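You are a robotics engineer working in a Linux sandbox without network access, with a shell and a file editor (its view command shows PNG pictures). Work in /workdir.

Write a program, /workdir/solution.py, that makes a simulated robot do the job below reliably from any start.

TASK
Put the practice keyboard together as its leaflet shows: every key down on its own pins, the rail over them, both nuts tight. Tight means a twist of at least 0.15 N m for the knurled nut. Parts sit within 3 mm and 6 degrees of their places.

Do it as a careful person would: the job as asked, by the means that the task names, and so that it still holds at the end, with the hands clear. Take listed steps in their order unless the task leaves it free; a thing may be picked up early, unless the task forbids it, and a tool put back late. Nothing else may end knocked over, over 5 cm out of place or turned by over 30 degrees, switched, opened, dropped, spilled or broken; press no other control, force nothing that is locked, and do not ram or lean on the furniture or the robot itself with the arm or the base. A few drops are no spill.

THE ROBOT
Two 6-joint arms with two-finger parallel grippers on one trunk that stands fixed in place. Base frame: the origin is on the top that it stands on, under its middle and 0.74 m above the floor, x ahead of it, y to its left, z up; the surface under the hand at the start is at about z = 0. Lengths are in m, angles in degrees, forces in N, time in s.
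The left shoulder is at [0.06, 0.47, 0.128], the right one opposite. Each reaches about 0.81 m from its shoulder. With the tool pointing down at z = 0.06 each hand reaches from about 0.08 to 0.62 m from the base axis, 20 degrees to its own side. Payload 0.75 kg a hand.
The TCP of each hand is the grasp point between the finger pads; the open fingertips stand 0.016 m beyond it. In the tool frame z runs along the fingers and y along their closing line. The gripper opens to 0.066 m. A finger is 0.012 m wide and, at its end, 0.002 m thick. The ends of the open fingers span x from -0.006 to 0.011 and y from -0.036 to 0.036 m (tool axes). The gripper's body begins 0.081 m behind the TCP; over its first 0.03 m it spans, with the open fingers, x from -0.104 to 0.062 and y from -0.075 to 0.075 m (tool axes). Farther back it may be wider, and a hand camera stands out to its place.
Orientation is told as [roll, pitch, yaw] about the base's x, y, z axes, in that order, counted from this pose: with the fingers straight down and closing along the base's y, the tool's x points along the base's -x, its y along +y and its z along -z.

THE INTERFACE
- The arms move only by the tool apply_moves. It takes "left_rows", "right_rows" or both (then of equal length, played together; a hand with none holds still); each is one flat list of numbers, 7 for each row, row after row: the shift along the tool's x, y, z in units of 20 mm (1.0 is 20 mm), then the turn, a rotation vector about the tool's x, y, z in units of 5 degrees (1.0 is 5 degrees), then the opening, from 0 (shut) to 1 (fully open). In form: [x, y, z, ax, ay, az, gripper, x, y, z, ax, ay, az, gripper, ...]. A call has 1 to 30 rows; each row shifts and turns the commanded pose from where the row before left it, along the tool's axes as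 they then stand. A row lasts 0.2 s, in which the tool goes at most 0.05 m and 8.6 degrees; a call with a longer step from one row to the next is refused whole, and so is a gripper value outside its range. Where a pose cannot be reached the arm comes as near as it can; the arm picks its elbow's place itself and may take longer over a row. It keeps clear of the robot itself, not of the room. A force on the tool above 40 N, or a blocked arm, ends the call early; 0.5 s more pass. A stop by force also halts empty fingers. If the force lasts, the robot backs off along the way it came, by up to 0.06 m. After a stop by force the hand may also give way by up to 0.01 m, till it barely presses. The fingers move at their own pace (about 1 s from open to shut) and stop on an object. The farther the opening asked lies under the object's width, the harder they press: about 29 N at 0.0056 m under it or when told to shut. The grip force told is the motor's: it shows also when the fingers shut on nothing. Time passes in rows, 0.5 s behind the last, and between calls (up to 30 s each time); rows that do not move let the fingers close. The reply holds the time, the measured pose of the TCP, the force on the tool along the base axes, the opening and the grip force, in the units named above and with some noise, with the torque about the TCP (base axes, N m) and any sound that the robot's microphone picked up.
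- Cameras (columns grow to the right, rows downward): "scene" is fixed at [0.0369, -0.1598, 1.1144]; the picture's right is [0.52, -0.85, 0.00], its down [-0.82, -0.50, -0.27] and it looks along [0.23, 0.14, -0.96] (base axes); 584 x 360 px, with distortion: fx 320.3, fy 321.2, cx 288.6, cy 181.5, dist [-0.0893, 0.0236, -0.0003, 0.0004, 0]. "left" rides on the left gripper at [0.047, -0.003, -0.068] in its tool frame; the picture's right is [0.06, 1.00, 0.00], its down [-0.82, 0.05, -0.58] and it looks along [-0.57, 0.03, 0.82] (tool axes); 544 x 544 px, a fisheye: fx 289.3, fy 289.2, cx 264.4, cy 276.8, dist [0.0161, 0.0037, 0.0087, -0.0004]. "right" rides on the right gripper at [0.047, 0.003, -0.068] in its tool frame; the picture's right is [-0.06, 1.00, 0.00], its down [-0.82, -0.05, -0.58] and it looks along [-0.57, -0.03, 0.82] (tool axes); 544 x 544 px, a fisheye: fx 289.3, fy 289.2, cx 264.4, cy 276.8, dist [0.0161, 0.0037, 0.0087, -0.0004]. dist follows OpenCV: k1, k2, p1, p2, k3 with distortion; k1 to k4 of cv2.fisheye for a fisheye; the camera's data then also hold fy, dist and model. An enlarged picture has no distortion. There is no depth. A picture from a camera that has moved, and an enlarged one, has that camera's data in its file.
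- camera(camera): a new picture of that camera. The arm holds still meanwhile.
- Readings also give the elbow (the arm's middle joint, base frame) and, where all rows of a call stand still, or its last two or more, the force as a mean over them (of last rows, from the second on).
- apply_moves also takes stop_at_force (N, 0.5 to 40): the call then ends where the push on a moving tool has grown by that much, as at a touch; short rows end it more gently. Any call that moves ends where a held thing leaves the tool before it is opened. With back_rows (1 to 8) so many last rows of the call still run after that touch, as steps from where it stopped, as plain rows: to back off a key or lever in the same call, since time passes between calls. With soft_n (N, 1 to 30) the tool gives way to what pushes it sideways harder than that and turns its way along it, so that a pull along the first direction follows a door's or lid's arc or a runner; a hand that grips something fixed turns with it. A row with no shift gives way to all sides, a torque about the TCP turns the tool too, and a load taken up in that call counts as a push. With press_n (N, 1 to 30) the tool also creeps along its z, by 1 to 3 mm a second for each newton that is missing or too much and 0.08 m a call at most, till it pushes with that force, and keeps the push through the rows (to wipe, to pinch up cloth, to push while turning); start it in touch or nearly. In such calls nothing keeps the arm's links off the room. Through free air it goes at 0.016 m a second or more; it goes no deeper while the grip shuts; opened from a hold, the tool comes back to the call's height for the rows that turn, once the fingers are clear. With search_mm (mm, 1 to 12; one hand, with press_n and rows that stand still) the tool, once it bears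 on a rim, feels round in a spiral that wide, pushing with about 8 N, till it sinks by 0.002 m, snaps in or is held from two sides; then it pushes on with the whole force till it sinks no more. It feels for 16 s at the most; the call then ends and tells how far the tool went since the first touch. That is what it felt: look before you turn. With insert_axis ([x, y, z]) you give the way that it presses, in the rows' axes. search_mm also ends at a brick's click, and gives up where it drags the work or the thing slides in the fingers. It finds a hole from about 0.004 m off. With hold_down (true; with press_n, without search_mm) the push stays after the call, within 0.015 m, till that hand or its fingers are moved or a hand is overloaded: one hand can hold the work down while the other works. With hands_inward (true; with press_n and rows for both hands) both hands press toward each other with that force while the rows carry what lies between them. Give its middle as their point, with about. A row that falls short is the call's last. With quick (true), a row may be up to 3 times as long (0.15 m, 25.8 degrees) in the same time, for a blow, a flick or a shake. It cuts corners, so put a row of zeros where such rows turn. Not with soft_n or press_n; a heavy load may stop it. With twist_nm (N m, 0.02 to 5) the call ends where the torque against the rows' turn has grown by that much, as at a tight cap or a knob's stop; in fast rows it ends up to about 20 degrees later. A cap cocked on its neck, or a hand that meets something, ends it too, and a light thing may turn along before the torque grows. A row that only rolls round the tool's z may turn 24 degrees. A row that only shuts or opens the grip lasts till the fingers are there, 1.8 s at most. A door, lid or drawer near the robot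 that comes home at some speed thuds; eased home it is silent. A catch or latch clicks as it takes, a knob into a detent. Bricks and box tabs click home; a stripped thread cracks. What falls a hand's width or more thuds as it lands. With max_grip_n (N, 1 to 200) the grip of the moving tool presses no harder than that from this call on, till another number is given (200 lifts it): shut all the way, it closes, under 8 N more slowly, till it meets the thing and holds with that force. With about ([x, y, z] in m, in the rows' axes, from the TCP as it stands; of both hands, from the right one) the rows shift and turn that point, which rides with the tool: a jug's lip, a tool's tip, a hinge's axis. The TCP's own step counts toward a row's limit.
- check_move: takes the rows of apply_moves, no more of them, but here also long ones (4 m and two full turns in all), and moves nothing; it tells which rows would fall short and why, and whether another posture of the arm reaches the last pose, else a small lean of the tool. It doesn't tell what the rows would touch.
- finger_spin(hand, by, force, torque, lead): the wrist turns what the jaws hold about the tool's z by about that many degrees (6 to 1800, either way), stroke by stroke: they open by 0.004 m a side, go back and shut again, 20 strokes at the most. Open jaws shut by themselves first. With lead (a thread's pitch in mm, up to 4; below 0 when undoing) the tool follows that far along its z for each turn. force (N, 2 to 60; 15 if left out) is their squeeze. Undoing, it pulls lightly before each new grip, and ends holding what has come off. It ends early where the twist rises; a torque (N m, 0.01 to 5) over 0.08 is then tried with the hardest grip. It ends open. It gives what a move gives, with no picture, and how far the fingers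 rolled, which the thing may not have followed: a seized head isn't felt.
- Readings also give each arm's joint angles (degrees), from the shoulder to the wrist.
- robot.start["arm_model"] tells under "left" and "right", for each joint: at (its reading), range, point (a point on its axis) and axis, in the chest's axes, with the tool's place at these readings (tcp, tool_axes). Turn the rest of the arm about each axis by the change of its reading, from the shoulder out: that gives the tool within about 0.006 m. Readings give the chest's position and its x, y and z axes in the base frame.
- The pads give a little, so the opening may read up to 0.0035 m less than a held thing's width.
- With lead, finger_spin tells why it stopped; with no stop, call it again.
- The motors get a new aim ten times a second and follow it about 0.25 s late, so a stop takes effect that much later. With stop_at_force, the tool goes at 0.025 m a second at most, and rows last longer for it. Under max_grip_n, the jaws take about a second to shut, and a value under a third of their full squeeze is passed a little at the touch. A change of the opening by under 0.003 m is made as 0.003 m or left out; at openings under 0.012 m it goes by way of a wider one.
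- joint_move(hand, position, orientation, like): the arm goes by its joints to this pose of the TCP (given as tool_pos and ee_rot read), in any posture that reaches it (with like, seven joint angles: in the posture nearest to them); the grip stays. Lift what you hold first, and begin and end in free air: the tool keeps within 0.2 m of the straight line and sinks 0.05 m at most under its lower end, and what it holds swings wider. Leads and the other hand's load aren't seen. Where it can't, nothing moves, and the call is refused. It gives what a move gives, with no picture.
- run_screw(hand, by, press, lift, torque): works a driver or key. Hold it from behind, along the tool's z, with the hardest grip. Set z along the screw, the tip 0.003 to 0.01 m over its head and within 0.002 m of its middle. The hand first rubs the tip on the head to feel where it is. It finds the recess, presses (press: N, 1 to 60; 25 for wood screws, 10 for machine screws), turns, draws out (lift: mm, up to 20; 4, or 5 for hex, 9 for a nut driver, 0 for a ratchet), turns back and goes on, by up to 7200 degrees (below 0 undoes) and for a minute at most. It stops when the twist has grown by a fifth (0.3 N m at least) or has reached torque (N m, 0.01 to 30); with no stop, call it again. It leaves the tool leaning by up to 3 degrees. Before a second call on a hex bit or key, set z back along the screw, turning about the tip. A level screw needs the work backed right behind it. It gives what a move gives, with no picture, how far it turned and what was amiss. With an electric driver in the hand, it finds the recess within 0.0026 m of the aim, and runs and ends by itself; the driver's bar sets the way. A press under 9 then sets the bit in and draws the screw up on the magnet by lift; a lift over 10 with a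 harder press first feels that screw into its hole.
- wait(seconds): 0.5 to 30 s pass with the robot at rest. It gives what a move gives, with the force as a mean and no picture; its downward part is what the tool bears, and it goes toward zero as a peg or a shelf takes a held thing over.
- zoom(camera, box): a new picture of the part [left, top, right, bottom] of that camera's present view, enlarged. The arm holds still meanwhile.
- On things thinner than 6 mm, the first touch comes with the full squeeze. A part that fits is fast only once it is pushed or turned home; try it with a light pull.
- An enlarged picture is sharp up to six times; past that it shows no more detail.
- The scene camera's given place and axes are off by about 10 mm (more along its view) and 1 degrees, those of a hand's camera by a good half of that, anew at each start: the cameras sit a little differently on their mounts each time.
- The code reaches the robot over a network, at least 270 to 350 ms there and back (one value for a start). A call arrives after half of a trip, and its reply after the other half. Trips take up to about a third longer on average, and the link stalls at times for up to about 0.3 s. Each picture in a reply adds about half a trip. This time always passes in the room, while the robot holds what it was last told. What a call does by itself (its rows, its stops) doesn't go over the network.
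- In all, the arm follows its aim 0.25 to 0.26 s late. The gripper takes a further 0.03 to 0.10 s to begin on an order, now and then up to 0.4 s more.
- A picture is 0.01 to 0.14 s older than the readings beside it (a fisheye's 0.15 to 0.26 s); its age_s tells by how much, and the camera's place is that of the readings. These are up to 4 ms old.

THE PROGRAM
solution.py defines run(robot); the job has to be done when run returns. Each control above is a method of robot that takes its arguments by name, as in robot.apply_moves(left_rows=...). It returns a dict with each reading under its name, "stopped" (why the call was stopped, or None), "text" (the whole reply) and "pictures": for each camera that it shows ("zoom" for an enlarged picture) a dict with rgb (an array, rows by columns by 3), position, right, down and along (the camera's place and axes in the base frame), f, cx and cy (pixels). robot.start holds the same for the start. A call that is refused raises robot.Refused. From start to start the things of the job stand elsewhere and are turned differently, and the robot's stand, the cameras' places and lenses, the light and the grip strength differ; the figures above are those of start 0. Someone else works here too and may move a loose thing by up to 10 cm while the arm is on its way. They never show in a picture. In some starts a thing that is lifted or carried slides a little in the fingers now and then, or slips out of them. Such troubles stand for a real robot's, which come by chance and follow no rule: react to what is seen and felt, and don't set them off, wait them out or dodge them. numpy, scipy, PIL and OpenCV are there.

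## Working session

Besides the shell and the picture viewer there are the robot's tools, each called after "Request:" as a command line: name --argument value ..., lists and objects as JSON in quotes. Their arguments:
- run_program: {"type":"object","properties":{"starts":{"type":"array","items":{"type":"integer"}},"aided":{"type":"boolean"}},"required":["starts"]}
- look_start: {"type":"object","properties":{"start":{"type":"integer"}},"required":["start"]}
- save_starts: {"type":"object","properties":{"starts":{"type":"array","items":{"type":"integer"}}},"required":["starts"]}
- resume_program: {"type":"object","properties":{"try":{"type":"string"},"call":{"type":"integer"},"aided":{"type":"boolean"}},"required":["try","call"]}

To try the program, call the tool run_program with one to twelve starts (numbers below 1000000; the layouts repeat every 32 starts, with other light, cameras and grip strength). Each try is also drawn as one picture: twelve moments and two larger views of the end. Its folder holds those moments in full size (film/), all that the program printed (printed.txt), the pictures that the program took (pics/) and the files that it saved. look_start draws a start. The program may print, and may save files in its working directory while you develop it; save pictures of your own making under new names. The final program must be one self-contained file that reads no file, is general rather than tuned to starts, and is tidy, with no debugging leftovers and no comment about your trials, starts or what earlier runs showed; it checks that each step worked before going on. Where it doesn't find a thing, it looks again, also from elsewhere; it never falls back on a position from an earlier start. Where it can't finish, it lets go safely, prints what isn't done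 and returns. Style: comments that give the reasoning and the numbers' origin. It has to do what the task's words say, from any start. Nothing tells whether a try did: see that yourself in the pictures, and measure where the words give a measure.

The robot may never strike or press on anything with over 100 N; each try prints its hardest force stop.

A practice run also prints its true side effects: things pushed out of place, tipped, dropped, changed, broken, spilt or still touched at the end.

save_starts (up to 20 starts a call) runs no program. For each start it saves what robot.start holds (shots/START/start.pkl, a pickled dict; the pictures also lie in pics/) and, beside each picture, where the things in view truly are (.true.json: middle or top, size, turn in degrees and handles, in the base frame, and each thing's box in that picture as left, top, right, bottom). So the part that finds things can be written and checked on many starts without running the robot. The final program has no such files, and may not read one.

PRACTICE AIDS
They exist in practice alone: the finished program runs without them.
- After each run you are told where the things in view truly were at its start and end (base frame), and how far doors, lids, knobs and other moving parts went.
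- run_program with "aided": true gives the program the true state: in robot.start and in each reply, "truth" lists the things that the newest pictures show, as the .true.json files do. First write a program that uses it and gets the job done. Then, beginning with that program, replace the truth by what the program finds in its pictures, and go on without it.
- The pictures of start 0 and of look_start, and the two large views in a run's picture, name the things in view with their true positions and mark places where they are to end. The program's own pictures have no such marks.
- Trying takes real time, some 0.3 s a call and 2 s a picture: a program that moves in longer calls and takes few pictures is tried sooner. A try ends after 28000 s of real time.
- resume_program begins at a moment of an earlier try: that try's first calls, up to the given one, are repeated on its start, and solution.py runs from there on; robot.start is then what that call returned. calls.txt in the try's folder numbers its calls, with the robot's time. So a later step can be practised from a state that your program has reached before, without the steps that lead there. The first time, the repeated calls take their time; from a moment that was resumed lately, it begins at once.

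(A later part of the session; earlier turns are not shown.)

View /workdir/pics/end_hand2.png

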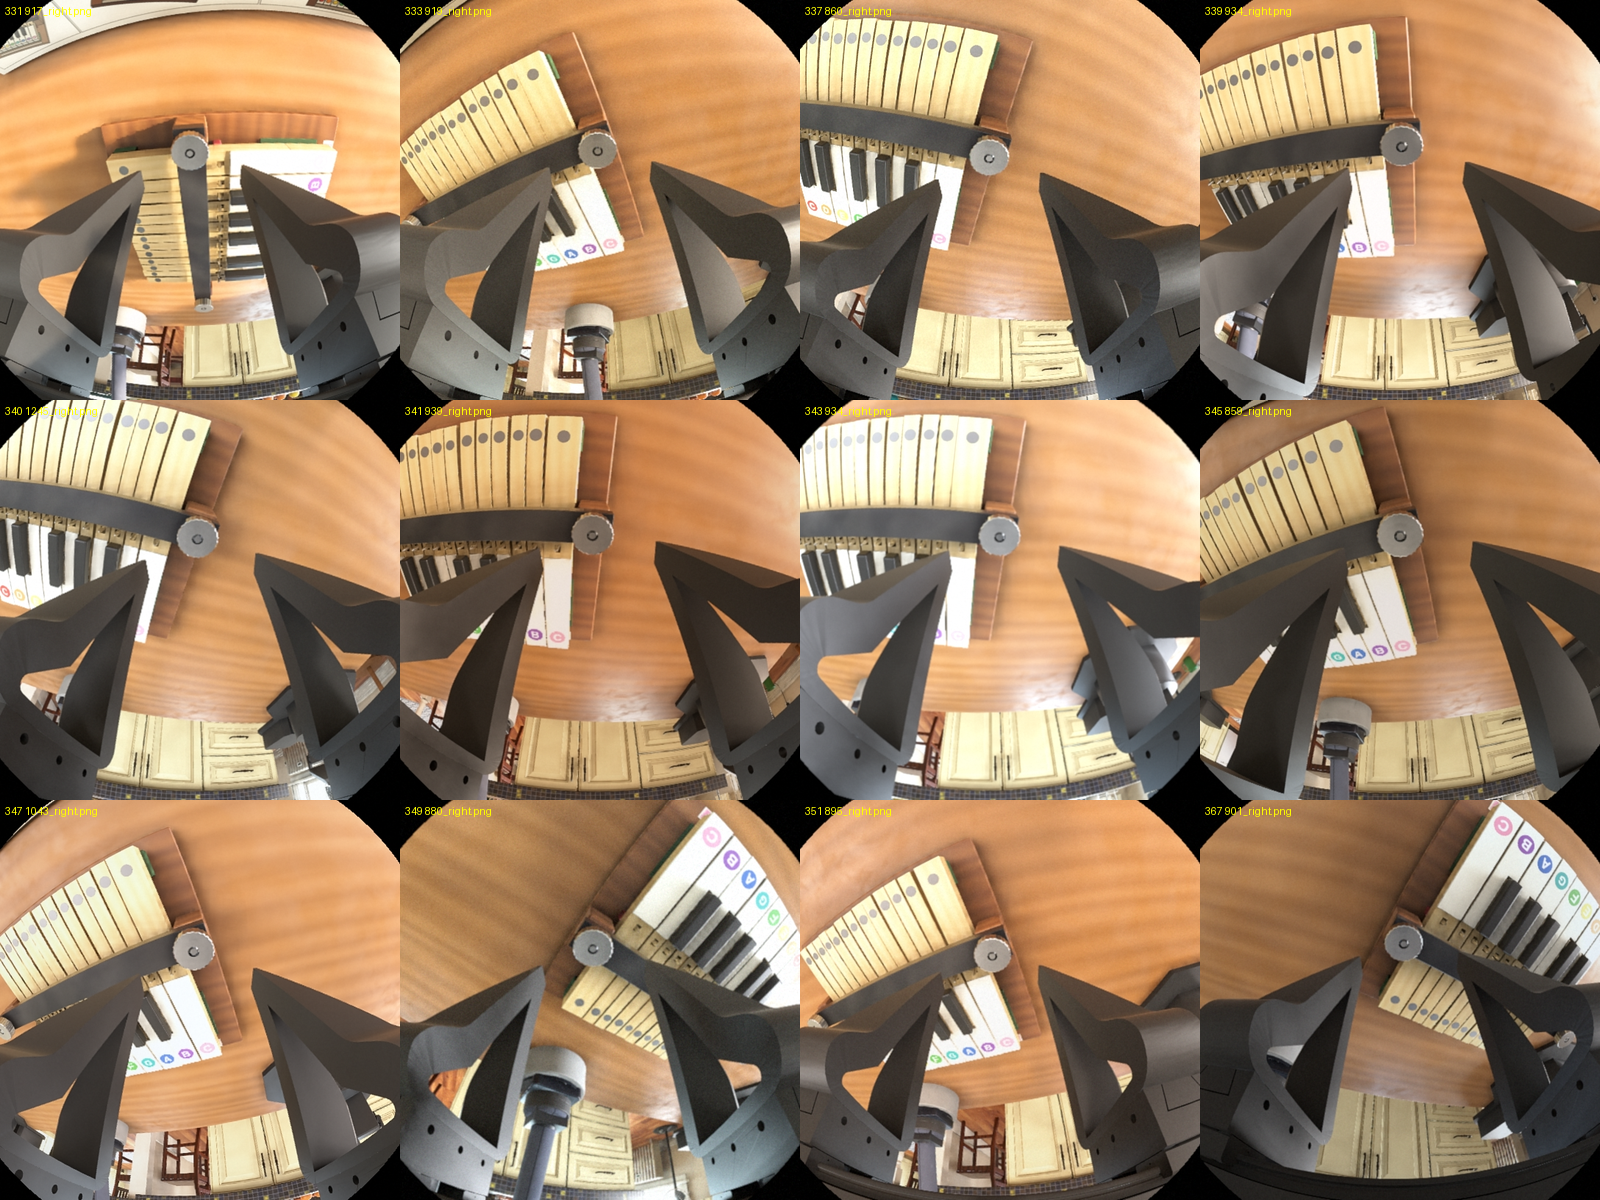

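View /workdir/pics/end_film2.png

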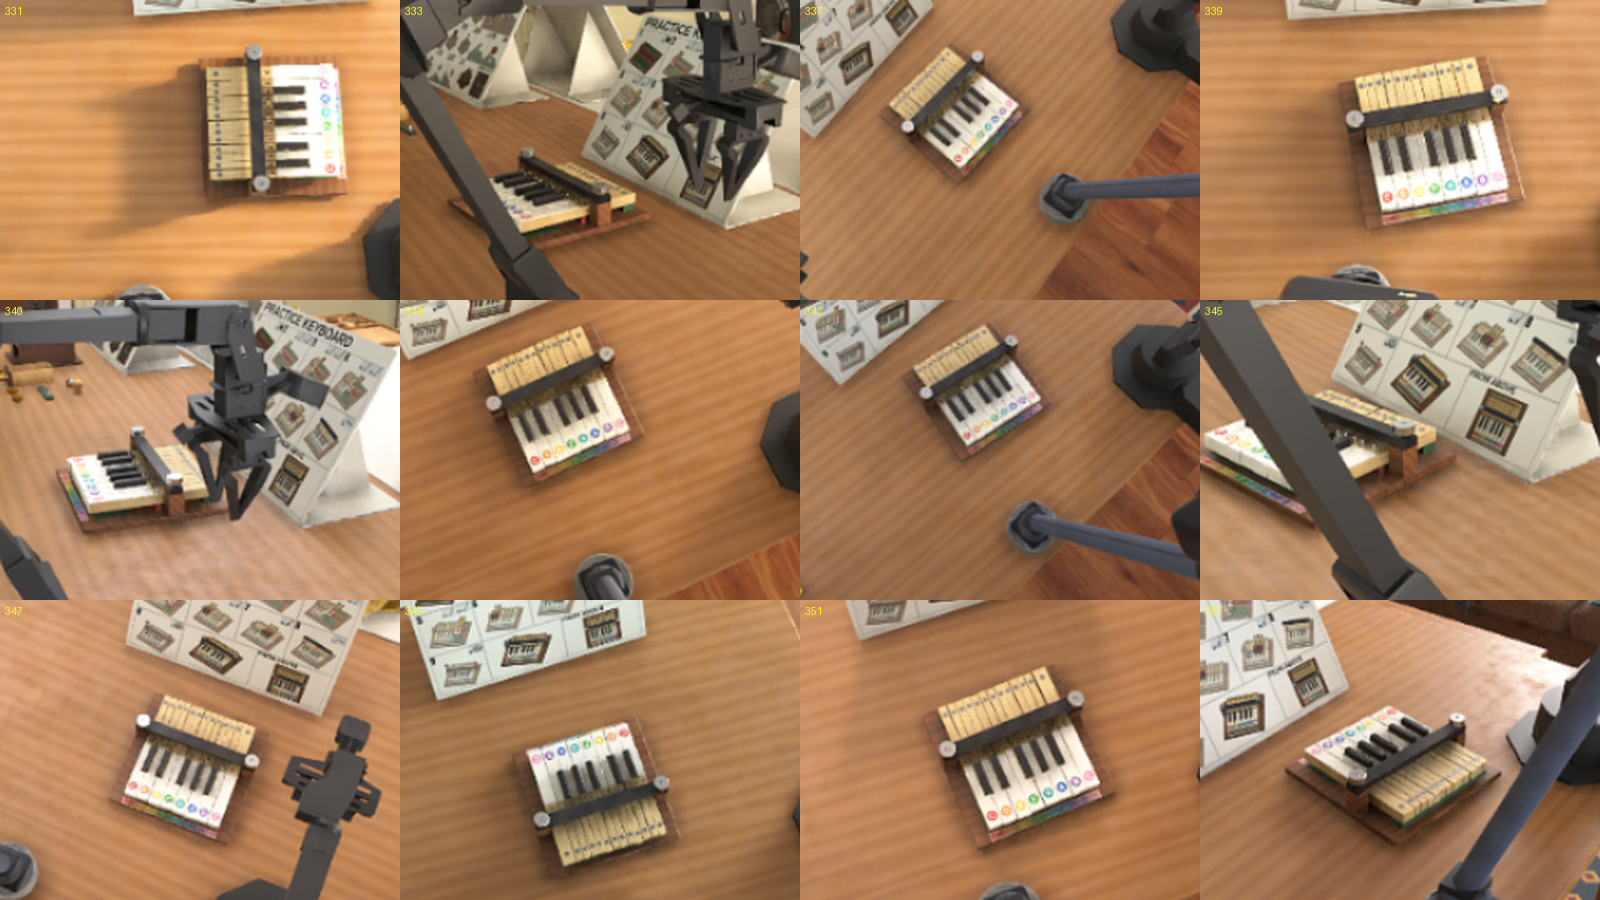

